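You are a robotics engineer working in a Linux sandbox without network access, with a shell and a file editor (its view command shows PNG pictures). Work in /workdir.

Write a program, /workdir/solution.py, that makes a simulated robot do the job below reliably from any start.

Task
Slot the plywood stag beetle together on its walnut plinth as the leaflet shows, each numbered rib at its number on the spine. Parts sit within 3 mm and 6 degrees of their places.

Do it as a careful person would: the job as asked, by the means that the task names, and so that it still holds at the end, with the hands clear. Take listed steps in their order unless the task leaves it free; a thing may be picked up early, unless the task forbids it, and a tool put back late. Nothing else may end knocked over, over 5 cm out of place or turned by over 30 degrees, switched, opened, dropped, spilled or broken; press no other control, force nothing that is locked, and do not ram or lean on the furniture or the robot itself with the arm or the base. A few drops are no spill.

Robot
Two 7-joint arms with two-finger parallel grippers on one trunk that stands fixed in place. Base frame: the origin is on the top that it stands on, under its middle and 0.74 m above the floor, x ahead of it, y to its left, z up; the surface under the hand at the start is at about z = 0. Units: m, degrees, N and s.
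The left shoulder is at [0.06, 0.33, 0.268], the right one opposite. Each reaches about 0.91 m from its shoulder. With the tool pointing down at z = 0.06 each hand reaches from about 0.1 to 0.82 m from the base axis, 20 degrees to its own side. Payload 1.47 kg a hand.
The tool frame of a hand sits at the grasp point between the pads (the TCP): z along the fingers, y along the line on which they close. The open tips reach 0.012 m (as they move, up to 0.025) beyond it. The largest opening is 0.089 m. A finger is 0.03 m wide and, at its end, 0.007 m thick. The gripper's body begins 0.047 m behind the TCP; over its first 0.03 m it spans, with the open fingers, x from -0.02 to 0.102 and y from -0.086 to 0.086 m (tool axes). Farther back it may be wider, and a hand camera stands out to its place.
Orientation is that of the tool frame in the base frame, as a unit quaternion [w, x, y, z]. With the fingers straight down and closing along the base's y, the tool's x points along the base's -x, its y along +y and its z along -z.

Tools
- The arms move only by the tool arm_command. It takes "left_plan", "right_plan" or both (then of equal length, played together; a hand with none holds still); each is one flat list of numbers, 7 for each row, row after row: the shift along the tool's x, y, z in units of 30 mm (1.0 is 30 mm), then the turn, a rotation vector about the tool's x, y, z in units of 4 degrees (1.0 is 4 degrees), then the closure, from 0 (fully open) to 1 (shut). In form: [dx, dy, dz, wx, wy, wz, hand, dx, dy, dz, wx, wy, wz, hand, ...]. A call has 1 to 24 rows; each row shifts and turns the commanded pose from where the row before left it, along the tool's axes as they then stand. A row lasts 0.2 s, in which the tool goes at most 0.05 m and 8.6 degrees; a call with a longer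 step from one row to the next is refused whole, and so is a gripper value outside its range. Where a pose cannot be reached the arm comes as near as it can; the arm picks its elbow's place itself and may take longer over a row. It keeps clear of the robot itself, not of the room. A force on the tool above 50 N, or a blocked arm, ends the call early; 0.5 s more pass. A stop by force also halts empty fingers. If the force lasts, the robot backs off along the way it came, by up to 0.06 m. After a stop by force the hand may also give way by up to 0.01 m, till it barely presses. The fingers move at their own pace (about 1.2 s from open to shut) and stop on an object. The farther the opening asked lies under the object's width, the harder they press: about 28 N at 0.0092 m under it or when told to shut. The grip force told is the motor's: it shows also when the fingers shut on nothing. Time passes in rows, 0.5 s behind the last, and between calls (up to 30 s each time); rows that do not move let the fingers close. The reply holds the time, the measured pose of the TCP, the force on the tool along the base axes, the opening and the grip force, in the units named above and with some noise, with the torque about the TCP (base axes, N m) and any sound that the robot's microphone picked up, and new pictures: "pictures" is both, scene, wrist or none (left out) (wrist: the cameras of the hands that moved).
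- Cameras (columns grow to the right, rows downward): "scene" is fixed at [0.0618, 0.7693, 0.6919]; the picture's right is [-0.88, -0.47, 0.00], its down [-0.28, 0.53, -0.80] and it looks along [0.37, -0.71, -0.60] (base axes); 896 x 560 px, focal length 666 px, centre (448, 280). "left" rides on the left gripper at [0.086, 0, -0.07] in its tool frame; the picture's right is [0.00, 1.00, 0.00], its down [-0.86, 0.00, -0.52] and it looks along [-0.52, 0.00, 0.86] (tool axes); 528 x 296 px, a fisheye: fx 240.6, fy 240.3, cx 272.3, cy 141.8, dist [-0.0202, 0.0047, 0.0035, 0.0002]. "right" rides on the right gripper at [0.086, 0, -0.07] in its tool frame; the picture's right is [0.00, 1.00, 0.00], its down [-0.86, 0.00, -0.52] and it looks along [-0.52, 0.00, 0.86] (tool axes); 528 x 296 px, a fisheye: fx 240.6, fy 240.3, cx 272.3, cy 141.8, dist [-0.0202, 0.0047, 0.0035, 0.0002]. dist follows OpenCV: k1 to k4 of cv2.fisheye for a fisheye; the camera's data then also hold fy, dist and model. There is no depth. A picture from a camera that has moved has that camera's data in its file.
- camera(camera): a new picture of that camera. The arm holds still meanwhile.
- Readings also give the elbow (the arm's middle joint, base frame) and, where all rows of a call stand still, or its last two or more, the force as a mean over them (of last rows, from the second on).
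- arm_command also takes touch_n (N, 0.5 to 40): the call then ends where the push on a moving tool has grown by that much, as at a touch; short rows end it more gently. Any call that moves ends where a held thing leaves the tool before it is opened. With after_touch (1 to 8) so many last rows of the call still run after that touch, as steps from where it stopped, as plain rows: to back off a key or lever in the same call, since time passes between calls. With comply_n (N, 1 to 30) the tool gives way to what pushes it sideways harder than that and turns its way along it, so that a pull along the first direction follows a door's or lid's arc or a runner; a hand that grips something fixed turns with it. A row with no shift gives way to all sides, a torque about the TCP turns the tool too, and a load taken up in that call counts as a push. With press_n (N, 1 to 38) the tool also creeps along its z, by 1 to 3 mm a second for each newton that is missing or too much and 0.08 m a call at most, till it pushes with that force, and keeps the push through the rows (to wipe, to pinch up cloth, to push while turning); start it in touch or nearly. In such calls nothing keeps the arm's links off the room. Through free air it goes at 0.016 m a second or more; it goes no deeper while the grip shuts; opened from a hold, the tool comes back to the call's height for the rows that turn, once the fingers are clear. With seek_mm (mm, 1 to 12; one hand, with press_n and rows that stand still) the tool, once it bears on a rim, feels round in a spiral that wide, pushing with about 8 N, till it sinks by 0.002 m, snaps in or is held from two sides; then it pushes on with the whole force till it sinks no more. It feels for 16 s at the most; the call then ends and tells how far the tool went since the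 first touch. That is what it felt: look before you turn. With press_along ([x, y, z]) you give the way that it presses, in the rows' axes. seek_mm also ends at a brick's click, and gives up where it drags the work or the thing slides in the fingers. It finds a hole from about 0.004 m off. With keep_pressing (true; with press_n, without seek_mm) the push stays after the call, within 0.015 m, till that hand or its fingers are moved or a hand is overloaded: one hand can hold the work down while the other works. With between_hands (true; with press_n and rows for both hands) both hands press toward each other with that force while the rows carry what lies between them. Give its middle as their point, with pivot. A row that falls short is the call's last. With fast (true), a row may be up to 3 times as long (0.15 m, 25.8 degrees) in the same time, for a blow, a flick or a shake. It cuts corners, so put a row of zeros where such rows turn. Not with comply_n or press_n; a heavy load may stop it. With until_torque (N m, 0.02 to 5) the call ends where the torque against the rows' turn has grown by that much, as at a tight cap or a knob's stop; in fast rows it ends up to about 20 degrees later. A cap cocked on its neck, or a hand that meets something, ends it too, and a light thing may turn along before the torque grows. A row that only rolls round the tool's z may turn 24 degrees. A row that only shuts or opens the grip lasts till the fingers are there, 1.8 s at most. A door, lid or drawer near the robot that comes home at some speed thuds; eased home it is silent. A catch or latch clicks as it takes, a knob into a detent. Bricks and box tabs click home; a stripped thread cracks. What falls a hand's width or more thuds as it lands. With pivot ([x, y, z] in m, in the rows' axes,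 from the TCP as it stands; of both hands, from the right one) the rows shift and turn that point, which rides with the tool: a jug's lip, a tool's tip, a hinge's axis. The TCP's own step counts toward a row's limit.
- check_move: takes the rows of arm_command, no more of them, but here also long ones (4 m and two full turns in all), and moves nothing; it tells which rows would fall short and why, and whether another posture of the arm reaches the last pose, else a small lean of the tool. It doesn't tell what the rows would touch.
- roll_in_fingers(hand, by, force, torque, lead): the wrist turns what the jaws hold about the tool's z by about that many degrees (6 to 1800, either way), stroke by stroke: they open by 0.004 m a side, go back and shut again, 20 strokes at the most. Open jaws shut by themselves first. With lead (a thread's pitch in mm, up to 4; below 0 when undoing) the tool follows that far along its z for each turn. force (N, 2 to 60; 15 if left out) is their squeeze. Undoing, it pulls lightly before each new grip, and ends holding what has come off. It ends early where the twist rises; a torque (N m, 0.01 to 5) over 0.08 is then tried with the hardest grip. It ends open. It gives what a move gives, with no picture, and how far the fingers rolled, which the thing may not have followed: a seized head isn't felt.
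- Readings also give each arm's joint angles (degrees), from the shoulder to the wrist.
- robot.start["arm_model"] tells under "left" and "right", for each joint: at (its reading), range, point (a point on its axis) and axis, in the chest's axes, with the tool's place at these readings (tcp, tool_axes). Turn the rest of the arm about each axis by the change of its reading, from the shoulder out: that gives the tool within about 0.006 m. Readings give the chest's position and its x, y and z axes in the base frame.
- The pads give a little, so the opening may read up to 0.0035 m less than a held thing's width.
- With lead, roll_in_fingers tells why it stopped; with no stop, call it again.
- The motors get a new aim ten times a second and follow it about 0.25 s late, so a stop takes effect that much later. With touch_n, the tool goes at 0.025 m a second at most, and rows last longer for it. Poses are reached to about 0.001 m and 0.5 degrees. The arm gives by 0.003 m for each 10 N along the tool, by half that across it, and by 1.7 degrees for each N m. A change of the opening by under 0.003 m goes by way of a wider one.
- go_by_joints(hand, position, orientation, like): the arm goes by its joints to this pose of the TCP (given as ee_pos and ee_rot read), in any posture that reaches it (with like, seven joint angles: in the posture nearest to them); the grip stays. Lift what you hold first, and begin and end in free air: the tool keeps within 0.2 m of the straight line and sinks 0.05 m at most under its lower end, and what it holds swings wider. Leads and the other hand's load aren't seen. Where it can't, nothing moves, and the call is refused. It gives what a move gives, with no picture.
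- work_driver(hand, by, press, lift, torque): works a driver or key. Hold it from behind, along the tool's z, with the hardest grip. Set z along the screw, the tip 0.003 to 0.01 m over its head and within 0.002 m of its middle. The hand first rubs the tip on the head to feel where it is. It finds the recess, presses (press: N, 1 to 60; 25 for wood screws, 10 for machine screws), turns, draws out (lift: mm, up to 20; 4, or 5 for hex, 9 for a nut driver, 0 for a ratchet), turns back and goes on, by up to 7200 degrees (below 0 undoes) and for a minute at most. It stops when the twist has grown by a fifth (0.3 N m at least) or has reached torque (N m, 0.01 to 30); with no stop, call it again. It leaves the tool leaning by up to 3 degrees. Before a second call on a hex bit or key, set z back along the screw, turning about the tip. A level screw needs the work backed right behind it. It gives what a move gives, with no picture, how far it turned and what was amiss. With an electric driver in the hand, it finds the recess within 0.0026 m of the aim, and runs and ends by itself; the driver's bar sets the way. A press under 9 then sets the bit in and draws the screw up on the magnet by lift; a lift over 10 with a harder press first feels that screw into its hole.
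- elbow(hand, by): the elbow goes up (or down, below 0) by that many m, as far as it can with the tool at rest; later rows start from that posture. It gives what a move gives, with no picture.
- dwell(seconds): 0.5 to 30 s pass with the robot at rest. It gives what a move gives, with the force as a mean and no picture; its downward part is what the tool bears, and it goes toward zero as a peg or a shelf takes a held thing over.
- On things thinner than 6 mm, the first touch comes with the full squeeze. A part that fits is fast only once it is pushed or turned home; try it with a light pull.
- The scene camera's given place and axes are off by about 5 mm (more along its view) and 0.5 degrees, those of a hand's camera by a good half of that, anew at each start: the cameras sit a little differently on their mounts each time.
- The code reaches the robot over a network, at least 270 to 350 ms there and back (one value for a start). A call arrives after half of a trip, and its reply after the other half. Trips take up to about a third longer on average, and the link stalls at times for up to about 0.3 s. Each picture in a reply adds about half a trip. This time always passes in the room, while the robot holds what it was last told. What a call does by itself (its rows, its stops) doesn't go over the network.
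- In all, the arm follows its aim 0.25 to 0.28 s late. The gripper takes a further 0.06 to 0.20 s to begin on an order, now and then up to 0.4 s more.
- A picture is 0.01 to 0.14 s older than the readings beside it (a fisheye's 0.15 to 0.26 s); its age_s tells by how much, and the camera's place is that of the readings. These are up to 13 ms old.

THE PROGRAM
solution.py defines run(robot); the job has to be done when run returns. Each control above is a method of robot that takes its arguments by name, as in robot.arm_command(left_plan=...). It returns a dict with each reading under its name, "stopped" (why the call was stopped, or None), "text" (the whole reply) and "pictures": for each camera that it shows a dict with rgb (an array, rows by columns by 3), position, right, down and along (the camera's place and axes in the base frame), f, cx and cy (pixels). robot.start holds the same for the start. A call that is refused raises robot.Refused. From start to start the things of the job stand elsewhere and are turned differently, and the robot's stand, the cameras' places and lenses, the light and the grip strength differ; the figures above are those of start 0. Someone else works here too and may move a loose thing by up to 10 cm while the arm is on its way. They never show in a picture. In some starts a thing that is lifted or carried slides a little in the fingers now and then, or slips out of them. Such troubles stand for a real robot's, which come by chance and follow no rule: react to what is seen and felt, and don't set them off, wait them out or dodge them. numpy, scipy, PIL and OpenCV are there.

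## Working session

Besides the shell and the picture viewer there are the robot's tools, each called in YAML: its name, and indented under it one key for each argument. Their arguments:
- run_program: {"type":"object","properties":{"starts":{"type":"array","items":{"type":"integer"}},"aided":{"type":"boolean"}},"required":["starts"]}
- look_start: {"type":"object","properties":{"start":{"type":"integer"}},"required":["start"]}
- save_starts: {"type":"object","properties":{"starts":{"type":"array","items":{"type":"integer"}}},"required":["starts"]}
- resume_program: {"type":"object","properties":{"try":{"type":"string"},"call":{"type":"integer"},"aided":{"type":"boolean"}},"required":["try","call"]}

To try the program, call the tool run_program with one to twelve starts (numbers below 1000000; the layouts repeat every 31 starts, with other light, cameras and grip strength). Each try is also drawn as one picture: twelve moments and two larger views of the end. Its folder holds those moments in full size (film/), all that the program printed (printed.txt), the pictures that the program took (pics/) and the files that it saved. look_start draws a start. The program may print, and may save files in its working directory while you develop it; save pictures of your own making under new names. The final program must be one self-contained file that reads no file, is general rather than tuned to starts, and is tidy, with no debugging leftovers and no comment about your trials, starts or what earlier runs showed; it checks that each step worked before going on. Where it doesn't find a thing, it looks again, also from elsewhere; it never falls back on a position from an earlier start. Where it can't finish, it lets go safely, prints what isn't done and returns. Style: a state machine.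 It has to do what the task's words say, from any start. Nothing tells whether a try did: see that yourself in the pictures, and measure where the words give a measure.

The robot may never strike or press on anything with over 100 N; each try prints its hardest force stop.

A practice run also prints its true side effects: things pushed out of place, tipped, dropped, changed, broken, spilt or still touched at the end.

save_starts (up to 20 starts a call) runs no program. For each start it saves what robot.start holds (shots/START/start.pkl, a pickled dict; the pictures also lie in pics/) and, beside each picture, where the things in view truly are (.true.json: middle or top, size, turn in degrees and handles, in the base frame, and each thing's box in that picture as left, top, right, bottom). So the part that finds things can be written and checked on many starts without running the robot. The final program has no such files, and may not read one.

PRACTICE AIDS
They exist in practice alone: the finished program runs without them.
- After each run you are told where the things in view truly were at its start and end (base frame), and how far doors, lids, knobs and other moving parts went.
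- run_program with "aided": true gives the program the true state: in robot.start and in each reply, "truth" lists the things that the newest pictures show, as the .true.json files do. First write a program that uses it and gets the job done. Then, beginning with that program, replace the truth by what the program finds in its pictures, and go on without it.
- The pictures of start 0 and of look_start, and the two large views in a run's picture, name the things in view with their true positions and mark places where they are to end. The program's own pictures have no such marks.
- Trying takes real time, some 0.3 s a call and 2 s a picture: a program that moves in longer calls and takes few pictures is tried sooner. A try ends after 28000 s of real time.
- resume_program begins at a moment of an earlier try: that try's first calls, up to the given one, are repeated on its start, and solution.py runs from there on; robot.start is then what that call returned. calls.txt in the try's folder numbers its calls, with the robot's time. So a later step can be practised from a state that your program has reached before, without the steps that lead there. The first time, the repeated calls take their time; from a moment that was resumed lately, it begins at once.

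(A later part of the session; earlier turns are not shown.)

```bash
cd /workdir && cat src/d_vision.py src/e_survey.py
```

```text
# ---------------------------------------------------------------- cameras and model fitting

CAMERA_MOUNT = shift(86, 0, -70) @ turn(y=-31.1) @ turn(z=90)
LENS_ANGLE = 1.06   # radians from the axis within which the fisheye shows a picture


def post(pose, width, height):
    return pose, Thing("post", [lying([rectangle(0, 0, width, width, width / 2.1)], 0, height, None, None, 30)])


POSTS = [*(post(shift(*foot), 126, 340) for foot in FEET), post(shift(), 120, 110), post(shift(22) @ turn(y=-12), 60, 700)]


@lru_cache(None)
def hand_shape(gap):
    """The hand, a little enlarged, as something that hides things from a camera."""
    return Thing("hand", [lying([rectangle(*(low + high)[:2] / 2, *(high - low)[:2] + (4, 1))],
                                low[2], high[2] + 2, None, None) for low, high in hand_boxes(gap)[:-1]])


class View:
    """A hand camera's picture, with where both hands were when it was taken."""

    def __init__(self, arm, picture, hands):
        self.arm, self.tool, self.hands = arm, arm.pose, hands
        self.image = picture["rgb"].astype(np.float32)
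        self.focal = np.array([picture["f"], picture["fy"]])
        self.centre = np.array([picture["cx"], picture["cy"]])
        self.distortion = np.r_[picture["dist"][::-1], 1]

    @property
    def pose(self):
        return self.tool @ self.arm.camera.local

    def project(self, points):
        seen = apply(inverse(self.pose), points)
        radius = np.hypot(seen[..., 0], seen[..., 1]) + 1e-9
        angle = np.minimum(np.arctan2(radius, seen[..., 2]), 1.5)
        scale = angle * np.polyval(self.distortion, angle ** 2) / radius
        return seen[..., :2] * scale[..., None] * self.focal + self.centre

    def rays(self, pixels):
        flat = (pixels - self.centre) / self.focal
        bent = np.linalg.norm(flat, axis=-1, keepdims=True) + 1e-9
        angle = bent
        for _ in range(3):
            angle = bent / np.polyval(self.distortion, angle ** 2)
        return np.concatenate([flat / bent * np.sin(angle), np.cos(angle)], -1) @ self.pose[:3, :3].T

    def shows(self, pixels, margin=3, widest=LENS_ANGLE):
        """Which pixels lie in the lens's circle and above the gripper's body."""
        angle = np.linalg.norm((pixels - self.centre) / self.focal, axis=-1)
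        last = np.array(self.image.shape[1::-1]) - (1, 24) - margin
        return (angle < widest) & (pixels > margin).all(-1) & (pixels < last).all(-1)

    def colours(self, pixels):
        pixels = pixels.astype(np.float32)
        return cv2.remap(self.image, pixels[..., 0], pixels[..., 1], cv2.INTER_CUBIC, borderMode=cv2.BORDER_REPLICATE)

    def render(self, pixels, things):
        """What the pixels should show: distance and colour (NaN on the robot, UNKNOWN off the table)."""
        origin, rays = self.pose[:3, 3], self.rays(pixels.reshape(-1, 2))
        depth = np.full(len(rays), np.inf)
        colour = np.where(rays[:, 2:] < -0.3, TABLE, UNKNOWN).astype(float)
        robot = [(tool, hand_shape(round(gap))) for tool, gap in self.hands] + POSTS
        for pose, thing in [(thing.pose, thing) for thing in things] + robot:
            toward = apply(pose, thing.middle) - origin
            near = np.flatnonzero(toward @ toward - np.maximum(rays @ toward, 0) ** 2 < thing.radius ** 2)
            for prism in thing.prisms if len(near) else ():
                into = inverse(pose @ prism.frame)
                index, distance, on_face = prism.cast(apply(into, origin), rays[near] @ into[:3, :3].T)
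                nearer = distance < depth[near[index]]
                index = near[index[nearer]]
                depth[index] = distance[nearer]
                colour[index] = np.where(on_face[nearer, None], prism.face, prism.rim) if prism.face else np.nan
        return depth.reshape(pixels.shape[:-1]), colour.reshape(*pixels.shape[:-1], 3)


class Edges:
    """A thing's visible edge points in one view, each with how well the picture matches across the edge."""

    STEP, SPAN = 0.5, 6   # a profile has 2 * SPAN + 1 samples, STEP pixels apart

    def __init__(self, view, thing, things, reach):
        self.view, self.thing = view, thing
        contour, tangents = thing.contour(apply(inverse(thing.pose), view.pose[:3, 3]))
        points = apply(thing.pose, contour)
        pixels = view.project(points)
        along = view.project(points + tangents @ thing.pose[:3, :3].T) - pixels
        distance = np.linalg.norm(points - view.pose[:3, 3], axis=1)
        keep = np.flatnonzero(view.shows(pixels, 5) & (np.linalg.norm(along, axis=1) * distance > 60))
        keep = keep[view.render(pixels[keep], things)[0] > distance[keep] - 0.7]
        normals = unit(along[keep])[:, ::-1] * (1, -1)
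        expected = view.render(self.across(pixels[keep], normals, 4 * self.SPAN + 1.5, self.STEP / 4), things)[1]
        unknown = (expected[..., 2] == UNKNOWN[2]).any(1)
        middle = expected.shape[1] // 2
        contrast = np.linalg.norm(expected[:, middle + 1] - expected[:, middle - 2], axis=1)
        usable = (contrast > 35) & ~np.isnan(expected).any((1, 2))
        keep = keep[usable]
        self.points, self.pixels, self.normals = contour[keep], pixels[keep], normals[usable]
        self.reach = round(reach / self.STEP)
        self.scores = np.zeros((0, 2 * self.reach + 1))
        if len(keep):
            expected = expected[usable].reshape(len(keep), -1, 4, 3).mean(2)
            seen = view.colours(self.across(self.pixels, self.normals, self.SPAN + self.reach, self.STEP))
            self.scores = self.correlate(expected @ thing.tint, seen @ thing.tint, unknown[usable])

    @staticmethod
    def across(pixels, normals, count, step):
        return pixels[:, None] + normals[:, None] * (np.arange(-count, count + 0.1) * step)[:, None]

    @staticmethod
    def correlate(expected, seen, unknown):
        """Normalised correlation of the colour slopes; against an unknown background, of either sign."""
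        pattern = np.diff(cv2.GaussianBlur(expected, (9, 1), 1.5, borderType=cv2.BORDER_REPLICATE), axis=1)
        pattern[unknown] = pattern[unknown].mean(2, keepdims=True)
        strength = np.sqrt((pattern ** 2).sum((1, 2)))[:, None]
        windows = np.lib.stride_tricks.sliding_window_view(np.diff(seen, axis=1), pattern.shape[1], axis=1)
        channels = np.einsum("nsck,nkc->nsc", windows, pattern)
        product = np.where(unknown[:, None], np.sqrt(3 * (channels ** 2).sum(2)), channels.sum(2))
        floor = np.where(unknown[:, None], 6, 3 + 0.12 * strength)
        return product / strength / np.sqrt((windows ** 2).sum((2, 3)) + floor ** 2)

    def offsets(self):
        """How far the edges have moved across themselves since the profiles were taken, in pixels."""
        return ((self.view.project(apply(self.thing.pose, self.points)) - self.pixels) * self.normals).sum(1)


class Fit:
    """Moves the free things (or cameras) until the edges of the watched things match the views.

    free maps each to its uncertainty: shifts along and turns about axes through its middle, which are
    its own if another thing carries it, and else those of the table or the hand.
    """

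    def __init__(self, views, things, watched, free):
        self.views, self.things, self.watched = views, things, watched
        self.origins = {body: body.local for body in free}
        self.sigma = np.concatenate(list(free.values())).astype(float)
        self.axes = np.flatnonzero(self.sigma)
        self.value = np.zeros(len(self.axes))   # in units of the uncertainty
        self.agreement = {}

    def place(self, value):
        twists = np.zeros(len(self.sigma))
        twists[self.axes] = value * self.sigma[self.axes]
        for (body, origin), twist in zip(self.origins.items(), twists.reshape(-1, 6)):
            frame = origin @ shift(*body.middle)
            frame = frame if isinstance(body.parent, Thing) else shift(*frame[:3, 3])
            body.local = frame @ shift(*twist[:3]) @ turn(*twist[3:]) @ inverse(frame) @ origin

    def undo(self):
        self.place(0 * self.value)

    def run(self, reaches=(6, 2)):
        for number, reach in enumerate(reaches):
            edges = [Edges(view, thing, self.things, reach) for view in self.views for thing in self.watched]
            scores = np.vstack([e.scores for e in edges])
            owners = np.repeat([self.watched.index(e.thing) for e in edges], [len(e.scores) for e in edges])
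            slopes = np.zeros((len(scores), len(self.axes)))
            for axis, nudge in enumerate(0.01 * np.eye(len(self.axes))):
                self.place(self.value + nudge)
                slopes[:, axis] = np.concatenate([e.offsets() for e in edges]) / 0.01
            step = self.search(scores, slopes) if number == 0 and reach > 2 else 0 * self.value
            step, matched = self.polish(scores, slopes, step)
            self.value = self.value + step
            self.place(self.value)
            self.agreement = {thing: matched[owners == k] for k, thing in enumerate(self.watched)}
        return self

    def search(self, scores, slopes):
        """The step with the best total score, by ever finer random sampling."""
        random, best = np.random.default_rng(0), 0 * self.value
        rows = np.arange(0, len(scores), 1 + len(scores) // 400)
        if not len(rows):
            return best
        for spread, blur in ((1.2, 2.5), (0.5, 1.5), (0.2, 1), (0.07, 0.5)):
            merit = cv2.GaussianBlur(np.clip(scores[rows], 0, 1) ** 2, (13, 1), blur)
            merit = np.pad(merit, ((0, 0), (1, 1)), constant_values=0.05)
            trials = np.vstack([best, best + spread * random.standard_normal((1500, len(best)))])
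            columns = np.rint(trials @ slopes[rows].T / Edges.STEP).astype(int) + merit.shape[1] // 2
            total = merit[np.arange(len(rows)), np.clip(columns, 0, merit.shape[1] - 1)].mean(1)
            best = trials[np.argmax(total - 0.003 * ((trials + self.value) ** 2).sum(1))]
        return best

    def polish(self, scores, slopes, step):
        """Robust least squares on the nearest peaks of the scores; also tells which edges then match."""
        before, peak, after = scores[:, :-2], scores[:, 1:-1], scores[:, 2:]
        columns = np.arange(peak.shape[1]) - peak.shape[1] // 2
        places = (columns + 0.5 * (after - before) / np.maximum(2 * peak - before - after, 1e-6)) * Edges.STEP
        places = np.where((peak > before) & (peak >= after) & (peak > 0.5), places, 99)
        rows = np.arange(len(scores))
        for tolerance in (1.5, 1.0, 0.6, 0.5, 0.5):
            misses = places - (slopes @ step)[:, None]
            nearest = np.abs(misses).argmin(1)
            miss = misses[rows, nearest]
            weight = peak[rows, nearest] ** 2 / (1 + (miss / tolerance) ** 2) ** 2 * (np.abs(miss) < 3)
            normal = slopes.T @ (weight[:, None] * slopes) + np.eye(len(step))
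            step = step + np.linalg.solve(normal, slopes.T @ (weight * miss) - self.value - step)
        return step, np.abs(miss) < 1

    def support(self, *things):
        """The share of these things' expected edges that the views really show."""
        matched = np.concatenate([self.agreement[thing] for thing in things or self.watched])
        return matched.sum() / (len(matched) + 2)

    def denies(self, thing, share):
        """Whether clearly less than this share of a thing's expected edges shows."""
        matched = self.agreement[thing]
        return matched.sum() + 2 < share * len(matched)

    def evidence(self):
        """The edges that show, less a penalty for those that should and do not."""
        matched = np.concatenate(list(self.agreement.values()))
        return matched.sum() - 1.5 * (~matched).sum()


# ---------------------------------------------------------------- finding things without a guess

CELL = 4
GRID = np.stack(np.meshgrid(np.arange(-200, 690, CELL), np.arange(-800, 840, CELL), indexing="ij"), -1).astype(float)


def tones(view):
    """Per pixel, as logarithms relative to the table: lightness, red over green, green over blue."""
    log = np.log(cv2.GaussianBlur(view.image, (3, 3), 0.7) + 6)
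    tone = np.dstack([log[..., 1], log[..., 0] - log[..., 1], log[..., 1] - log[..., 2]])
    pixels = view.project(np.insert(GRID[75:180:3, 85:325:3], 2, 0, -1))
    column, row = pixels[view.shows(pixels)].astype(int).T
    table = tone[row, column]
    table = table[(table[:, 0] > 4.1) & (table[:, 1] + table[:, 2] < 0.12)]
    return np.moveaxis(tone - (np.median(table, axis=0) if len(table) else (5, -0.05, -0.03)), -1, 0)


def is_ply(light, red, yellow):
    return (red + yellow > 0.35) & (light > -0.15)


def is_walnut(light, red, yellow):
    return (red + yellow > 0.3) & (light < -0.15) & (light > -1.5) & (red > 0.22) & (red < 0.85)


def is_paper(light, red, yellow):
    return (red + yellow > 0.08) & (red < 0.4) & (light > -0.1)


def is_yellow(light, red, yellow):
    return (yellow > 0.6) & (light > -0.6) & (red < 0.7)


def is_wood(light, red, yellow):
    return (red + yellow > 0.3) & (light > -1.7) & (red < 0.75)


def is_red(light, red, yellow):
    return red > 0.6


def is_black(light, red, yellow):
    return light < -0.65


LOOKS_LIKE = {YELLOW: is_yellow, SHADED_PLY: is_wood, RED: is_red, BLACK: is_black, GREY: is_black}


class Chart:
    """Views laid over a plan of the table, leaving out the hands and the things already known."""

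    def __init__(self, views, things):
        self.views, self.layers = views, {}
        self.clear = [self.background(view, things) for view in views]

    @staticmethod
    def background(view, things):
        height, width = view.image.shape[:2]
        pixels = np.stack(np.meshgrid(np.arange(0.5, width, 2), np.arange(0.5, height, 2)), -1)
        clear = view.shows(pixels, 3, 1.0) & np.isinf(view.render(pixels, things)[0])
        return cv2.erode(cv2.resize(clear.astype(np.uint8), (width, height)), np.ones((5, 5))) > 0

    def shares(self, kind, points, unseen=0.0):
        """For an array of rows of points, the share of the views that show this kind of colour there.

        Near views count most.
        """
        votes, counts = 0.01 * unseen, 0.01
        if kind not in self.layers:
            self.layers[kind] = [np.dstack([kind(*tones(view)) & clear, clear]).astype(np.float32)
                                 for view, clear in zip(self.views, self.clear)]
        for view, layers in zip(self.views, self.layers[kind]):
            layers = cv2.remap(layers, view.project(points).astype(np.float32), None, cv2.INTER_LINEAR)
            weight = (430 / np.linalg.norm(points - view.pose[:3, 3], axis=-1)) ** 4
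            votes, counts = votes + weight * layers[..., 0], counts + weight * layers[..., 1]
        return votes / counts

    def plan(self, kind, height, unseen=0.0):
        return self.shares(kind, np.insert(GRID, 2, height, -1), unseen)

    def covered(self, kind, part, pose):
        """How much of a part at this pose has a colour that nothing known explains."""
        return self.shares(kind, apply(pose, 0.8 * part.points + 0.2 * part.middle)[None]).mean()

    @staticmethod
    def peaks(score, apart, count):
        for _ in range(count):
            cell = np.unravel_index(score.argmax(), score.shape)
            if score[cell] > 0.02:
                yield cell
            score = np.where(np.linalg.norm(GRID - GRID[cell], axis=-1) < apart, 0, score)

    def rectangles(self, kind, thing, count):
        """The poses at which the top of a slab stands out best."""
        plan, angles, scores = self.plan(kind, thing.high[2], 0.3), range(-90, 90, 5), []
        offsets = CELL * np.stack(np.mgrid[-52:53, -52:53], -1)
        for angle in angles:
            outside = (np.abs(offsets @ about_z(angle)[:2, :2]) - thing.high[:2]).max(-1)
            zones = outside < 0, (outside < 0) & (outside > -20), (outside > 0) & (outside < 20)
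            kernel = sum(weight * zone / zone.sum() for weight, zone in zip((0.5, 0.5, -0.7), zones))
            scores.append(cv2.filter2D(plan, -1, kernel, borderType=cv2.BORDER_CONSTANT))
        best = np.argmax(scores, axis=0)
        return [shift(*GRID[cell]) @ turn(z=angles[best[cell]]) for cell in self.peaks(np.max(scores, 0), 150, count)]

    def leaflet_foot(self):
        """The middle of the line behind which paper begins."""
        plan = self.plan(is_paper, 0) * (GRID[..., 0] > 400) * (np.abs(GRID[..., 1]) < 560)
        kernel = np.outer([-1] * 5 + [0] + [1] * 5, np.ones(434 // CELL))
        return [shift(*GRID[cell]) for cell in self.peaks(cv2.filter2D(plan, -1, kernel), 60, 3)]

    def spots(self, kind, part, count):
        """Places where a lone patch of about the part's size shows, the plainest first."""
        plan, radius = self.plan(kind, 10), part.high[0] / CELL
        score = cv2.GaussianBlur(plan, (0, 0), 1 + radius / 3) - 2.5 * cv2.GaussianBlur(plan, (0, 0), 6 + radius)
        return [GRID[cell] for cell in self.peaks(score, 12 + part.high[0], count)]
```

```bash
cd /workdir && cat src/h_scout.py src/i_plan.py
```

```text
# ---------------------------------------------------------------- looking around

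ROUGHLY = (5, 5, 2, 0, 0, 3)   # uncertainties: mm along and degrees about a thing's axes
SLID = (3, 3, 0, 0, 0, 1)
RESTING = (5, 5, 0, 0, 0, 10)
MOUNTED = (3.5, 3, 3.5, 0.3, 0.3, 0.3)
IN_SLOT = (0.5, 0.3, 0.2, 2, 0.3, 0.3)
IN_FINGERS = (2, 0.2, 2, 0.5, 3, 0.5)
IN_MODEL = (0.6, 0.6, 0.3, 0.8, 0.4, 0.3)
ANYHOW = (1.5, 1.5, 3, 2, 2, 2)
LOOKOUTS = [[(490, 170), (530, 440), (290, 450)], [(400, 60), (420, 330), (230, 560)]]


def sights(distances, azimuths, elevations, slack=(0, 20, -20, 40, -40)):
    """Ways of looking, (cost, distance, azimuth, elevation); earlier distances and elevations are preferred."""
    return [(near + low + abs(off) / 25, distance, azimuth + off, elevation)
            for near, distance in enumerate(distances) for low, elevation in enumerate(elevations)
            for azimuth in azimuths for off in slack]


class Scout:
    """Finds the things on the table."""

    def __init__(self, kit, arms):
        self.kit, self.arms = kit, arms
        self.views, self.rounds, self.calibrated = [], 0, False

    def survey(self):
        self.overview()
        self.find_furniture()
        if not self.calibrated:
            self.calibrate(self.views + self.circle_plinth(12))
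            self.calibrated = True
        for part in reversed(self.kit.parts):
            if not part.known:
                self.find_loose(part)

    def forget(self, thing):
        if isinstance(thing, Part):
            thing.attach(None, None)

    def fit(self, views, thing, uncertainty, reaches=(6, 2)):
        """Fits a thing, with what it carries, from where it is believed to be."""
        return Fit(views, self.kit.things(), self.kit.stack(thing), {thing: uncertainty}).run(reaches)

    def confirm(self, views, thing):
        """Makes sure that a thing on the table has stayed where it was, and refines its pose."""
        fit = self.fit(views, thing, SLID)
        if fit.denies(thing, 0.62):
            fit.undo()
            raise Lost(thing)

    def find_in_fingers(self, views, part):
        self.fit(views, part, IN_FINGERS, (8, 3, 2))

    def deviation(self, views, part):
        believed = part.pose @ shift(*part.middle)
        fit = Fit(views, self.kit.things(), [part], {part: ANYHOW}).run((8, 3, 2))
        found = part.pose
        fit.undo()
        return fit, found, separation(believed, found @ shift(*part.middle))

    def check_seat(self, views, part):
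        fit, found, (distance, angle) = self.deviation(views, part)
        if fit.support() < 0.45 or distance > 2 or angle > 4:
            print("  ?", part.name, "%.2f %.1f %.1f" % (fit.support(), distance, angle))

    def watch(self, stance, part):
        """The other hand's picture, if it can take one, of a held part and of the place where it is to go."""
        arm = stance.arm
        keep_clear = arm.balls([arm.joints, stance.joints])
        target = (apply(stance.pose, part.middle) + part.centre) / 2
        azimuths = heading(stance.pose) + np.array([90, -90])
        try:
            return [arm.other.look(target, sights((190, 240, 300), azimuths, (25, 38, 50), range(-60, 61, 15)), keep_clear)]
        except NoWay:
            print("  no watcher", part.name)
            return []

    def overview(self):
        """New pictures of the whole table, from other places than the last time."""
        self.views = [arm.look((x, y * arm.side, 0), sights([430], [180], [98, 88]))
                      for arm in self.arms for x, y in LOOKOUTS[self.rounds % 2]]
        self.rounds += 1

    def look(self, target, ways):
        """A picture by the arm for which the target lies better."""
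        first, second = sorted(self.arms, key=lambda arm: abs(math.dist(target[:2], arm.linkage.shoulder[:2]) - 380))
        try:
            return first.look(target, ways)
        except NoWay:
            return second.look(target, ways)

    def settle(self, views, thing, poses, uncertainty, reaches=(6, 2)):
        """Fits a thing on the table, with what it carries, from each pose. Leaves it at the best fit."""
        fits = []
        for pose in poses:
            thing.attach(None, pose)
            fits.append(self.fit(views, thing, uncertainty, reaches))
        best = max(fits, key=Fit.evidence)
        best.place(best.value)
        return best

    def find_slab(self, slab, kind):
        """Finds a rack or the plinth in the overview."""
        before, slab.local = slab.local, None
        fits = []
        for pose in Chart(self.views, []).rectangles(kind, slab, 2):
            view = min(self.views, key=lambda v: np.linalg.norm(v.project(pose[:3, 3]) - v.centre + (0, 40)))
            fits.append(self.settle([view], slab, [pose @ turn(z=angle) for angle in (0, 90, 180, 270)], ROUGHLY))
        best = max(fits, key=Fit.support, default=None)
        if best is None or best.support() < 0.5:
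            slab.local = before
            raise Trouble(f"the {slab.name} is not to be seen")
        best.place(best.value)
        slab.local[2, 3] = 0

    def find_furniture(self):
        kit = self.kit
        for slab, kind in ((kit.plinth, is_walnut), (kit.racks[0], is_ply), (kit.racks[1], is_ply)):
            self.find_slab(slab, kind)
        self.calibrate(self.views)
        kit.leaflet.local = None
        feet = Chart(self.views, kit.things()).leaflet_foot()
        if not feet or self.settle(self.views, kit.leaflet, feet, (6, 15, 0, 0, 0, 2), (14, 4, 2)).support() < 0.35:
            kit.leaflet.local = None
            raise Trouble("the leaflet is not to be seen")

    def calibrate(self, views):
        """Fits where the cameras sit on the hands together with the plinth and the racks."""
        slabs = [self.kit.plinth, *self.kit.racks]
        free = {**dict.fromkeys(slabs, SLID), **{arm.camera: MOUNTED for arm in self.arms if not self.calibrated}}
        return Fit(views, self.kit.things(), slabs, free).run((8, 3, 2))

    def circle_plinth(self, height):
        """Close pictures of the plinth by both hands, from several sides."""
        views, centre = [], apply(self.kit.plinth.pose, (0, 0, height))
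        for arm in self.arms[::-1]:
            outward = math.degrees(math.atan2(*(centre - arm.linkage.shoulder)[1::-1]))
            for side, elevations in ((100, (55, 65)), (180, (85, 95)), (-100, (55, 65))):
                try:
                    views.append(arm.look(centre, sights((220, 270), [outward + side], elevations)))
                except NoWay:
                    continue
        return views

    def guesses(self, views, part, count):
        """Where the views seem to show a loose part: (certainty, pose), the likeliest first."""
        part.attach(None, None)
        chart, kind, found = Chart(views, self.kit.things()), LOOKS_LIKE[part.prisms[0].face], []

        def covered(pose):
            return chart.covered(kind, part, pose)

        for spot in chart.spots(kind, part, count):
            poses = []
            for rest in part.rests:
                tried = [shift(*spot) @ turn(z=angle) @ shift(x=along * part.high[0]) @ rest
                         for angle in range(0, 360, 15) for along in (0, 0.5)]
                poses += sorted(tried, key=covered)[-4:]
            fit = self.settle(views, part, poses, RESTING, (7, 3, 2))
            found.append((fit.support() * math.sqrt(covered(part.pose)), part.pose))
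        part.attach(None, None)
        return sorted(found, key=lambda guess: -guess[0])

    def find_loose(self, part):
        """Finds a part on the table in the overview, and makes sure of it from two sides close by."""
        for _, pose in self.guesses(self.views, part, 12)[:4]:
            centre, views = apply(pose, part.middle), []
            try:
                for side, elevations in ((0, (50, 65, 80)), (90, (70, 85, 100))):
                    azimuths = heading(pose) + side + np.array([90, -90])
                    views.append(self.look(centre, sights((200, 260, 330), azimuths, elevations)))
            except NoWay:
                views += self.views
            for certainty, close in self.guesses(views, part, 3):
                if certainty > 0.55 and math.dist(apply(close, part.middle), centre) < 40:
                    part.attach(None, close)
                    return
        raise Trouble(f"the {part.name} is not to be seen")


# ---------------------------------------------------------------- choosing hands and grasps

HOVER = 60   # how far from a part the hand pauses to look at it
DETOUR = 15   # the cost of a change of grasp


class Stance(namedtuple("Stance", "cost arm grasp pose gap joints back seat taker", defaults=[None] * 8)):
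    """An arm at a part that has this pose: the hand's opening, the posture, and the shift by which it draws back.

    When the arm gives the part up there, a seat takes it or the other arm in the taker's stance.
    """

    @property
    def tool(self):
        return self.pose @ self.grasp.tool

    def plus(self, cost):
        return self._replace(cost=self.cost + cost)

    def __bool__(self):
        return bool(self.cost < np.inf)

    def __lt__(self, other):
        return self.cost < other.cost


NO_STANCE = Stance(np.inf)


def both_ways(grasps):
    """Each grasp with the camera on either side, the best first; better where the camera overlooks the part."""
    tools = [(grasp, grasp.tool @ turn(z=flip)) for grasp in grasps for flip in (0, 180)]
    return sorted((grasp._replace(tool=tool, cost=grasp.cost + 0.7 * (tool[0, 3] * tool[0, 0] > 10))
                   for grasp, tool in tools), key=lambda grasp: grasp.cost)


def opening(grasp, spare):
    return min(grasp.width + spare, 88)


def fit_together(giving, taking):
    """Whether two hands can have these grasps at once, and come and go along their fingers."""
    if giving.tool[:3, 2] @ taking.tool[:3, 2] > 0.55:
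        return False
    points = apply(giving.tool, hand_points(opening(giving, 10)))
    points = np.vstack([points + distance * way for distance in (0, 15, 30)
                        for way in (taking.tool[:3, 2], -giving.tool[:3, 2])])
    return hand_distance(taking.tool, opening(taking, 10), points) > 2.5


def meeting_poses(arm, giving, taking):
    """Poses of a part in the air, at which each of the two hands comes from about its own side."""
    backs = -giving.tool[:3, 2], -taking.tool[:3, 2]
    up, left = unit(backs[0] + backs[1]), unit(backs[0] - backs[1]) * arm.side
    level = np.eye(4)
    level[:3, :3] = np.cross(left, up), left, up
    return [shift(340, 0, 260) @ turn(z=yaw) @ turn(x=roll) @ turn(y=pitch) @ level
            for yaw in (0, 30, -30) for roll in (0, 25, -25) for pitch in (0, -35)]


class Planner:
    """Finds stances. An "onward" function tells the best way for an arm to be rid of a part in a grasp."""

    def __init__(self, kit, arms):
        self.kit, self.arms = kit, arms
        self.failures = []   # stances that did not work

    def doubt(self, arm, tool):
        return sum(6 for failed in self.failures if failed.arm is arm and max(separation(failed.tool, tool)) < 8)

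    def stance(self, arm, part, grasp, pose, spares, back):
        """The best way for an arm to have this grasp on a part at this pose, or at one that looks the same.

        spares are the amounts by which the hand may be opened wider there, the most welcome first.
        """
        best = NO_STANCE
        for twin in (pose @ symmetry for symmetry in part.turns):
            tool = twin @ grasp.tool
            joints, awkward = arm.posture(tool, back) if tool[2, 2] < -0.4 else (None, np.inf)
            awkward += self.doubt(arm, tool)
            for rank, spare in enumerate(spares):
                if awkward + rank < best.cost:
                    gap = opening(grasp, spare)
                    clearance = hand_clearance(tool, gap, self.kit.resting(part))
                    if clearance > 0.5:
                        best = min(best, Stance(awkward + rank + 4 / clearance, arm, grasp, twin, gap, joints, back))
        return best

    def pick(self, part, pose, onward):
        """The best stance in which to take a part from this pose, the cost of going on included."""
        best = NO_STANCE
        for grasp, arm in itertools.product(both_ways(part.grasps), self.arms):
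            if grasp.cost + 2 < best.cost:
                stance = self.stance(arm, part, grasp, pose, (14, 10, 6), shift(z=HOVER)).plus(grasp.cost)
                if stance < best:
                    best = min(best, stance.plus(onward(arm, part, grasp).cost))
        return best

    def to_seat(self, seats, arm, part, grasp):
        """Into the best of these seats, each given with the cost of getting from there to the goal."""
        best = NO_STANCE
        for cost, seat in seats:
            if cost < best.cost:
                stance = self.stance(arm, part, grasp, seat.pose, (7, 5), shift(z=seat.stroke + 15))
                best = min(best, stance.plus(cost)._replace(seat=seat))
        return best

    def to_other_hand(self, takings, arm, part, giving):
        """To the other arm, in the best of its grasps, each given with the cost of going on from it."""
        best = NO_STANCE
        for (cost, taking), symmetry in itertools.product(takings[arm.other], part.turns):
            twin = taking._replace(tool=symmetry @ taking.tool)
            if cost + 5 < best.cost and fit_together(giving, twin):
                for pose in meeting_poses(arm, giving, twin):
                    giver, taker = self.in_the_air(arm, giving, pose), self.in_the_air(arm.other, twin, pose)
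                    if giver and taker:
                        best = min(best, giver.plus(taker.cost + cost)._replace(taker=taker))
        return best

    def in_the_air(self, arm, grasp, pose):
        tool = pose @ grasp.tool
        back = shift(*-1.5 * HOVER * tool[:3, 2])
        joints, awkward = arm.posture(tool, back)
        return Stance(awkward + self.doubt(arm, tool), arm, grasp, pose, opening(grasp, 10), joints, back)

    def stands(self, part, earlier):
        """The vacant stands, each with the cost of getting from it to the goal once the earlier parts are in."""
        vacant, onward = [seat for seat in part.stands if self.kit.vacant(part, seat)], partial(self.to_seat, [(0, part.goal)])
        with self.kit.imagining(earlier):
            costs = [DETOUR + self.pick(part, seat.pose, onward).cost for seat in vacant]
        return sorted(zip(costs, vacant), key=lambda stand: stand[0])

    def onwards(self, part, earlier=()):
        """Ever more roundabout onward functions. With earlier parts still to be placed, none leads to the goal."""
        seats = [] if earlier else [(0, part.goal)]
        yield partial(self.to_seat, seats)
        seats = seats + self.stands(part, earlier)
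        yield partial(self.to_seat, seats)
        takings = {arm: sorted(((DETOUR + grasp.cost + self.to_seat(seats, arm, part, grasp).cost, grasp)
                                for grasp in both_ways(part.grasps)), key=lambda taking: taking[0])
                   for arm in self.arms}
        yield partial(self.to_other_hand, takings)

    def first_good(self, part, earlier, plan):
        """The best of what plan makes of the onward functions, trying no more of them than is worth while."""
        best = NO_STANCE
        for number, onward in enumerate(self.onwards(part, earlier), 1):
            best = min(best, plan(onward))
            if best.cost < 8 + number * DETOUR:
                break
        return best

    def take(self, part, earlier=()):
        return self.first_good(part, earlier, partial(self.pick, part, part.pose))

    def give(self, part, grasp, earlier=()):
        return self.first_good(part, earlier, lambda onward: onward(part.parent, part, grasp))

    def shut_in(self, part, earlier):
        """Whether no hand could get at a part any more once the earlier parts are in their places."""
        with self.kit.imagining(earlier):
            return not self.pick(part, part.pose, lambda *_: Stance(-np.inf))
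```

```bash
cd /workdir && cat src/j_job.py; cat dev/sim.py dev/sims.sh dev/rec.py dev/t9.py dev/off.py dev/ed.py mk.sh; cat /tmp/pre.py
```

```text
# ---------------------------------------------------------------- the job

PATIENCE = 9   # troubles put up with on the way from one seated part to the next


class Job:
    """The state machine: each state does one step, checks it, and returns the next state.

    survey > choose > approach > grip > carry > (hand_over > carry) > align > insert > release > verify > choose
    ... > review > finish. A Trouble leads through recover to survey, choose or carry, or at last to give_up.
    """

    def __init__(self, robot):
        self.kit = Kit()
        self.arms = left, right = Arm(robot, self.kit, "left"), Arm(robot, self.kit, "right")
        left.other, right.other = right, left
        self.scout, self.planner = Scout(self.kit, self.arms), Planner(self.kit, self.arms)
        self.todo = list(self.kit.parts)
        self.early = []   # parts to be set aside before the model shuts them in
        self.part = self.stance = self.grasp = None
        self.surveyed, self.troubles = False, Counter()

    def run(self):
        state = self.survey
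        while state:
            try:
                state = state()
            except Trouble as trouble:
                state = self.recover(trouble)

    def earlier(self, part):
        return self.todo[:self.todo.index(part)]

    def resume(self):
        return self.carry if self.part and self.part.held else self.choose

    def recover(self, trouble):
        print("Trouble:", trouble)
        self.troubles[len(self.todo)] += 1
        if isinstance(trouble, Lost):
            self.scout.forget(trouble.thing)
            self.surveyed = False
        elif self.stance:
            self.planner.failures.append(self.stance)
        self.stance = None
        if self.troubles[len(self.todo)] > PATIENCE:
            return self.give_up
        return self.resume if self.surveyed else self.survey

    # ---- fetching a part

    def survey(self):
        self.scout.survey()
        self.surveyed = True
        self.early = [part for part in self.todo[1:] if not part.held and self.planner.shut_in(part, self.earlier(part))]
        return self.resume

    def choose(self):
        if not self.todo:
            return self.review
        urgent = [part for part in self.early if self.planner.shut_in(part, self.todo[:1])]
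        for self.part in (*urgent, self.todo[0]):
            self.stance = self.planner.take(self.part, self.earlier(self.part))
            if self.stance:
                return self.approach
        raise Lost(self.part, "is out of reach")

    def approach(self):
        part, stance = self.part, self.stance
        part.attach(part.parent, stance.pose)
        stance.arm.set_gap(stance.gap)
        stance.arm.hover(stance)
        views = [stance.arm.picture()]
        self.scout.confirm(views, part.root)
        if part.parent and self.scout.fit(views, part, IN_SLOT, (3, 2)).denies(part, 0.35):
            raise Lost(part)
        return self.grip if max(separation(part.pose, stance.pose)) < 5 else self.choose

    def grip(self):
        arm = self.stance.arm
        self.close_on_part(self.stance)
        arm.move((shift(z=14) @ arm.aim, 4), (self.stance.back @ arm.aim, 15))
        return self.carry

    def close_on_part(self, stance):
        arm, part, grasp = stance.arm, self.part, stance.grasp
        tool = part.pose @ grasp.tool
        legs = [(shift(*share * stance.back[:3, 3]) @ tool, pace) for share, pace in ((0.7, 10), (0.15, 5), (0, 2.5))]
        arrived = arm.move(*legs, touch_n=4)
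        if arrived:
            arm.set_gap(0)
        if not arrived or abs(arm.gap - grasp.width) > 2.5:
            arm.set_gap(stance.gap)
            arm.move((stance.back @ tool, 8))
            raise Trouble(f"the {part.name} was not gripped")
        along, _, deep = (inverse(arm.pose) @ tool)[:3, 3]
        part.parent, part.local, self.grasp = arm, shift(along, 0, deep) @ inverse(grasp.tool), grasp

    # ---- putting it in

    def carry(self):
        self.stance = self.planner.give(self.part, self.grasp, self.earlier(self.part))
        if not self.stance:
            raise Trouble(f"the {self.part.name} cannot be put anywhere")
        if self.stance.taker:
            return self.hand_over
        self.stance.arm.hover(self.stance)
        return self.align

    def hand_over(self):
        giver, taker = self.stance, self.stance.taker
        giver.arm.go(giver.tool, giver.joints)
        views = self.scout.watch(giver, self.part) + [giver.arm.picture()]
        taker.arm.set_gap(taker.gap)
        taker.arm.hover(taker, priority=False)
        self.scout.find_in_fingers(views + [taker.arm.picture()], self.part)
        self.close_on_part(taker)
        giver.arm.set_gap(giver.gap)
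        giver.arm.move((giver.back @ giver.arm.aim, 6))
        return self.carry

    def align(self):
        part, stance, base = self.part, self.stance, self.stance.seat.base
        views = self.scout.watch(stance, part) + [stance.arm.picture()]
        self.scout.confirm(views, base.root)
        if base.parent:
            self.scout.fit(views, base, IN_MODEL, (3, 2))
        self.scout.find_in_fingers(views, part)
        if max(separation(inverse(part.local), self.grasp.tool)) > 3.5:
            self.grasp = self.grasp._replace(tool=inverse(part.local))
            return self.carry
        return self.insert

    def seated(self):
        """The pose in its seat that the part is headed for."""
        twins = (self.stance.seat.pose @ symmetry for symmetry in self.part.turns)
        return min(twins, key=lambda twin: separation(twin, self.stance.pose)[1])

    def insert(self):
        arm, seat = self.stance.arm, self.stance.seat
        tool = self.seated() @ inverse(self.part.local)
        arm.move((shift(z=seat.stroke + 10) @ tool, 3), (shift(z=seat.stroke + 3) @ tool, 3))
        if not arm.lower(tool, seat.stroke, seat.force):
            arm.move((shift(z=seat.stroke + 15) @ arm.aim, 4))
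            raise Trouble(f"the {self.part.name} does not go in")
        return self.release

    def release(self):
        arm = self.stance.arm
        self.part.attach(self.stance.seat.base, self.seated())
        arm.set_gap(self.stance.gap)
        arm.move((shift(z=24) @ arm.aim, 6), (shift(z=50) @ arm.aim, 15))
        return self.verify

    def verify(self):
        part, stance = self.part, self.stance
        self.scout.check_seat([arm.picture() for arm in self.arms], part)
        if stance.seat is part.goal:
            part.local = part.goal.place
            self.todo.remove(part)
        if part in self.early:
            self.early.remove(part)
        return self.choose

    # ---- ending

    def review(self):
        views = self.scout.circle_plinth(70)
        self.scout.confirm(views, self.kit.plinth)
        for part in self.kit.parts:
            self.scout.deviation(views, part)
        return self.finish

    def give_up(self):
        return self.finish

    def finish(self):
        for arm in self.arms:
            try:
                arm.go(arm.parking(45, 300))
            except Trouble as trouble:
                print("Trouble:", trouble)
        print("Not done: " + ", ".join(part.name for part in self.todo) if self.todo else "The beetle is complete.")


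def run(robot):
    Job(robot).run()
"""kinematic dry run: python dev/sim.py STARTS"""
__name__='x'
exec(open('/workdir/dev/t9.py').read())
import os
class Fake:
    class Refused(Exception): pass
    def __init__(s,start):
        s.start=start; s.t=0; s.n=0
        s.lk={'left':Linkage(1),'right':Linkage(-1)}
        s.q={h:np.array(start[h+'_joint angles']) for h in s.lk}; s.T={h:read_pose(start,h) for h in s.lk}; s.gap={h:88 for h in s.lk}
    def reply(s):
        r={'stopped':None,'pictures':{}}
        for h in s.lk:
            x,y,z,w=Rotation.from_matrix(s.T[h][:3,:3]).as_quat(); C=s.T[h]@CAMERA_MOUNT
            r.update({h+'_ee_rot':[w,x,y,z],h+'_ee_pos':s.T[h][:3,3]/1000,h+'_joint angles':s.q[h],h+'_grip_width':s.gap[h]/1000,h+'_force':[0,0,0]})
            r['pictures'][h]={**s.start['pictures'][h],'right':C[:3,0],'down':C[:3,1],'along':C[:3,2]}
        return r
    def arm_command(s,**a):
        h='left' if 'left_plan' in a else 'right'; s.t+=0.9
        for row in np.reshape(a[h+'_plan'],(-1,7)):
            T=s.T[h]@shift(*row[:3]*30)@turn(*row[3:6]*4); s.t+=0.2
            if np.abs(row[:6]).max()>1e-6:
                S=s.lk[h].solutions(T); d=np.linalg.norm(S-s.q[h],axis=1)
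                if d.min(initial=99)>35: print('  short',job.part and job.part.name,T[:3,3].round()); break
                s.q[h]=S[d.argmin()]; s.T[h]=T
            g=np.interp(-row[6],-np.array((1,0.93,0.8,0.5,0.3,0)),(0,5.9,18.1,44.1,61.9,88.9))
            if g>0: s.gap[h]=g; s.shut=s.__dict__.get('shut',{}); s.shut[h]=0
            elif not s.shut[h]:
                st=job.stance if job.stance.arm.name==h else job.stance.taker; s.gap[h]=st.grasp.width; s.shut[h]=1
        return s.reply()
    def go_by_joints(s,hand,position,orientation,like):
        T=shift(*1000*np.array(position)); T[:3,:3]=Rotation.from_quat([*orientation[1:],orientation[0]]).as_matrix()
        s.t+=1.5+np.abs(s.q[hand]-like).max()/60; s.n+=1
        s.T[hand]=T; s.q[hand]=np.array(like); return s.reply()
def stub(self,*a):
    self.agreement={t:np.ones(50,bool) for t in self.watched}; return self
Fit.run=stub
def survey(self):
    self.overview(); self.circle_plinth(12)
Scout.survey=survey
_ins=Job.insert
def ins(self):
    st=self.stance
    if st.seat is not self.part.goal: print('  stand',self.part.name,st.arm.name,st.seat.base.name,st.seat.place[:2,3])
    elif st.cost+self.grasp.cost>9: print('  hard',self.part.name,st.arm.name,round(st.cost),st.joints.round())
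    return _ins(self)
Job.insert=ins
_ho=Job.hand_over
def ho(self):
    print('  handover',self.part.name,self.stance.arm.name,round(self.stance.cost)); return _ho(self)
Job.hand_over=ho
for s in map(int,sys.argv[1:]):
    job,kit=setup(s); R=Fake(job.arms[0].robot.start)
    for a in job.arms: a.robot=R
    exec(os.environ.get('PRE',''))
    t0=time.time(); print('start',s); job.run(); print('  sim %.0f s, %d swings, cpu %.0f'%(R.t,R.n,time.time()-t0),flush=True)
export OMP_NUM_THREADS=1 OPENBLAS_NUM_THREADS=1; cd /workdir
(python dev/sim.py $(seq 0 15) > /tmp/a.txt 2>&1 &  python dev/sim.py $(seq 16 30) > /tmp/b.txt 2>&1; wait); cat /tmp/a.txt /tmp/b.txt | tr -s ' ' | tr '\n' ';' | sed 's/start /\n/g; s/The beetle is complete./OK/g'


# ---- dev only: recorder
import pickle, time, traceback
np.set_printoptions(suppress=True, precision=2, linewidth=200)
VIEWS = []
_view_init = View.__init__
def _rec_init(self, arm, picture, hands):
    _view_init(self, arm, picture, hands)
    k = arm.kit
    state = {t.name: (getattr(t.parent, 'name', None), t.local) for t in (k.plinth, *k.racks, k.leaflet, *k.parts)}
    VIEWS.append(dict(picture={n: picture[n] for n in ('rgb', 'f', 'fy', 'cx', 'cy', 'dist')}, hand=arm.name, hands=hands, tag=TAG[0], state=state,
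                      cams={a.name: a.camera.local for a in (arm, arm.other)}, truth=LAST[0].get('truth'), call=CALLS[0]))
View.__init__ = _rec_init
TAG = ['']; LAST = [None]; CALLS = [0]; LOG = open('log.txt', 'w')
_call = Arm.call
def _rec_call(self, control, **a):
    try:
        r = _call(self, control, **a)
    except self.robot.Refused as e:
        print('   REFUSED', control, e, a, file=LOG, flush=True); raise
    LAST[0] = r; CALLS[0] += 1
    extra = [l for l in r['text'].split('\n') if not l.startswith(('left_', 'right_', 'chest', 'time', 'left joints', 'right joints', 'picture'))]
    opts = {k: v for k, v in a.items() if k in ('touch_n', 'press_n', 'seek_mm', 'comply_n', 'pictures')}
    print('   #%d t=%.0f %s %s %s at' % (CALLS[0], r['time'], self.name[0], 'go' if control[0] == 'g' else 'r%d' % (len(a.get(self.name + '_plan', [])) // 7), opts or ''),
          self.pose[:3, 3].round(1), 'err', ((self.pose - self.aim)[:3, 3] if control[0] != 'g' else self.pose[:3, 3] - 1000 * np.array(a['position'])).round(1),
          'F', self.force.round(1), 'gap %.1f' % self.gap, self.joints.round() if control[0] == 'g' else '', *extra, file=LOG, flush=True)
    return r
Arm.call = _rec_call
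def dump():
    pickle.dump(VIEWS, open('views.pkl', 'wb'))
_fit_run = Fit.run
def _rec_run(self, *a, **k):
    _fit_run(self, *a, **k)
    if not QUIET[0]:
        moved = ['%s %s' % (getattr(b, 'name', 'cam'), (np.r_[apply(inverse(o) @ b.local, b.middle) - b.middle, rotation_vector(inverse(o) @ b.local)]).round(1)) for b, o in self.origins.items()]
        print('     fit v%d' % (len(VIEWS) - 1), '%.2f' % self.support(), '|', *moved, '|', *['%s %d/%d' % (t.name, m.sum(), len(m)) for t, m in self.agreement.items() if t in self.origins], file=LOG, flush=True)
    return self
Fit.run = _rec_run
QUIET = [0]
_settle = Scout.settle
def _rec_settle(self, views, thing, *a, **k):
    QUIET[0] = 1
    try: f = _settle(self, views, thing, *a, **k)
    finally: QUIET[0] = 0
    if len(views) < 3 or f.evidence() > 0:
        print('     settle v%d' % (len(VIEWS) - 1), thing.name, len(views), '%.2f %.0f' % (f.support(), f.evidence()), thing.pose[:3, 3].round(1), rotation_vector(thing.pose).round(), file=LOG, flush=True)
    return f
Scout.settle = _rec_settle
def _traced(name):
    f = getattr(Job, name)
    def g(self, *a, **k):
        TAG[0] = '%s %s' % (name, self.part.name if self.part else '')
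        print('==', TAG[0], file=LOG, flush=True)
        return f(self, *a, **k)
    g.__name__ = name
    setattr(Job, name, g)
for _n in ('survey', 'pick', 'carry', 'insert', 'choose', 'verify', 'recover', 'align', 'release', 'search', 'hand_over', 'finish', 'approach'):
    if hasattr(Job, _n): _traced(_n)
_run = run
def run(robot):
    try: _run(robot)
    finally: dump()
exec(open('/workdir/dev/off.py').read())
LAY=pickle.load(open('dev/lay31.pkl','rb'))
def setup(s):
    job=Job(Obj(start=pickle.load(open(f'shots/{s}/start.pkl','rb')))); kit=job.kit
    for t in (kit.plinth,*kit.racks,kit.leaflet,kit.neck,*kit.eyes): t.local=LAY[s][t.name]
    if kit.leaflet.local is None: kit.leaflet.local=shift(530 if kit.racks[0].local[0,3]>340 else 481,np.mean([r.local[1,3] for r in kit.racks]))
    for e,x in zip(kit.eyes,(50,95)):
        if e.local is None: e.parent,e.local=kit.racks[1],shift(x,5,11)
    return job,kit
"""offline helpers: loads src/*.py into one namespace"""
import glob,sys,pickle,time
sys.path.insert(0,'/workdir/dev'); sys.path.insert(0,'/workdir')
for f in sorted(glob.glob('/workdir/src/*.py')): exec(compile(open(f).read(),f,'exec'))
from PIL import Image
np.set_printoptions(suppress=True,precision=2,linewidth=200)
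def sheet(ims,cols,name,labels=None):
    h=max(i.shape[0] for i in ims);w=max(i.shape[1] for i in ims)
    rows=-(-len(ims)//cols);o=np.zeros((h*rows,w*cols,3),np.uint8)
    for k,i in enumerate(ims):
        i=np.ascontiguousarray(np.clip(i,0,255).astype(np.uint8))
        if i.ndim==2: i=np.dstack([i]*3)
        if labels: cv2.putText(i,str(labels[k]),(4,14),0,0.5,(0,255,255),1)
        o[k//cols*h:k//cols*h+i.shape[0],k%cols*w:k%cols*w+i.shape[1]]=i
    Image.fromarray(o).save('/workdir/pics/'+name+'.png')
class Obj:
    known=True; middle=np.zeros(3)
    def __init__(s,**k): s.__dict__.update(k)
def read_pose(r,h):
    q=r[h+'_ee_rot'];T=np.eye(4);T[:3,:3]=Rotation.from_quat([*q[1:],q[0]]).as_matrix();T[:3,3]=np.array(r[h+'_ee_pos'])*1000;return T
CAM0={'left':Obj(local=CAMERA_MOUNT@shift(-2.5,-0.55,2.7)@turn(-0.12,0.09,0.06)),'right':Obj(local=CAMERA_MOUNT@shift(-1.22,0.65,-6.7)@turn(0.13,-0.12,-0.26))}
def mkview(p,cams=CAM0):
    h=p['hand'];r=p['read'];T=read_pose(r,h)
    T[:3,:3]=Rotation.from_matrix(np.array([p['right'],p['down'],p['along']]).T@CAMERA_MOUNT[:3,:3].T).as_matrix()
    v=View(Obj(pose=T,camera=cams[h],side=h),p,[(read_pose(r,s),r[s+'_grip_width']*1000) for s in('left','right')]); v.read=r; v.tag=p.get('tag'); return v
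def load(run): return pickle.load(open(glob.glob(f'/workdir/runs/{run}*/shots.pkl')[0],'rb'))
def overlay(v,watched,things,scale=3,crop=None,gam=0.7):
    im=cv2.resize(255*(v.image/255)**gam,None,fx=scale,fy=scale,interpolation=cv2.INTER_CUBIC).clip(0,255).astype(np.uint8)
    P=[]
    for t in watched:
        e=Edges(v,t,things,2); P+=list(v.project(apply(t.pose,t.points)))
        for p,s in zip(e.pixels,e.scores):
            k=s.argmax();c=(0,255,0) if s[k]>0.5 and abs(k-4)<=1 else (0,120,255) if s[k]>0.5 else (255,0,255)
            cv2.circle(im,tuple(int(x) for x in np.round(((p+0.5)*scale-0.5)*16)),20,c,-1,cv2.LINE_AA,4)
    if crop:
        c=(np.min(P,0)+np.max(P,0))/2*scale; x=int(np.clip(c[0]-crop[0]/2,0,im.shape[1]-crop[0]));y=int(np.clip(c[1]-crop[1]/2,0,im.shape[0]-crop[1]))
        im=im[y:y+crop[1],x:x+crop[0]]
    return im
def rendered(v,things):
    px=np.stack(np.meshgrid(np.arange(528.),np.arange(296.)),-1); return np.nan_to_num(v.render(px,things)[1])
def vec(T): return np.r_[T[:3,3],rotation_vector(T)]
def views_of(run,start,calibrated=False):
    V=pickle.load(open(f'/workdir/runs/{run}_start{start}/views.pkl','rb')); cams={h:Camera(1) for h in('left','right')}; out=[]
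    for d in V:
        v=View(Obj(pose=d['hands'][0][0],camera=cams[d['hand']],name=d['hand']),d['picture'],d['hands']); v.tag=d['tag']; v.rec=d; out.append(v)
    if calibrated:
        for h in cams: cams[h].local=shift(*V[-1]['cams'][h][:3,3])@turn(*rotation_vector(V[-1]['cams'][h]))
    return out,cams
def restore(kit,v):
    """the kit as believed when the view was taken"""
    N={t.name:t for t in (kit.plinth,*kit.racks,kit.leaflet,*kit.parts)}
    o='left' if v.arm.name=='right' else 'right'
    N[v.arm.name]=v.arm; N[o]=Obj(pose=v.hands[1][0],name=o)
    for n,(p,l) in v.rec['state'].items(): N[n].parent=N.get(p); N[n].local=l
    return N
def sub(f,*pairs):
    f='/workdir/src/'+f; s=open(f).read()
    for a,b in pairs:
        assert s.count(a)==1,(s.count(a),a)
        s=s.replace(a,b)
    open(f,'w').write(s)
#!/bin/sh
cd /workdir && cat src/*.py dev/rec.py "$@" > solution.py && python -c "import solution" && date
import traceback
_rec=Job.recover
def rec(self,t):
    traceback.print_exception(t,limit=-4); st=self.stance; print(self.part and self.part.name,[p.name for p in self.early],[(a.joints.round(),a.aim[:3,3].round(),a.gap) for a in self.arms]); 
    if st: print(st.tool[:3,3],st.joints,st.cost)
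    sys.exit()
Job.recover=rec
```

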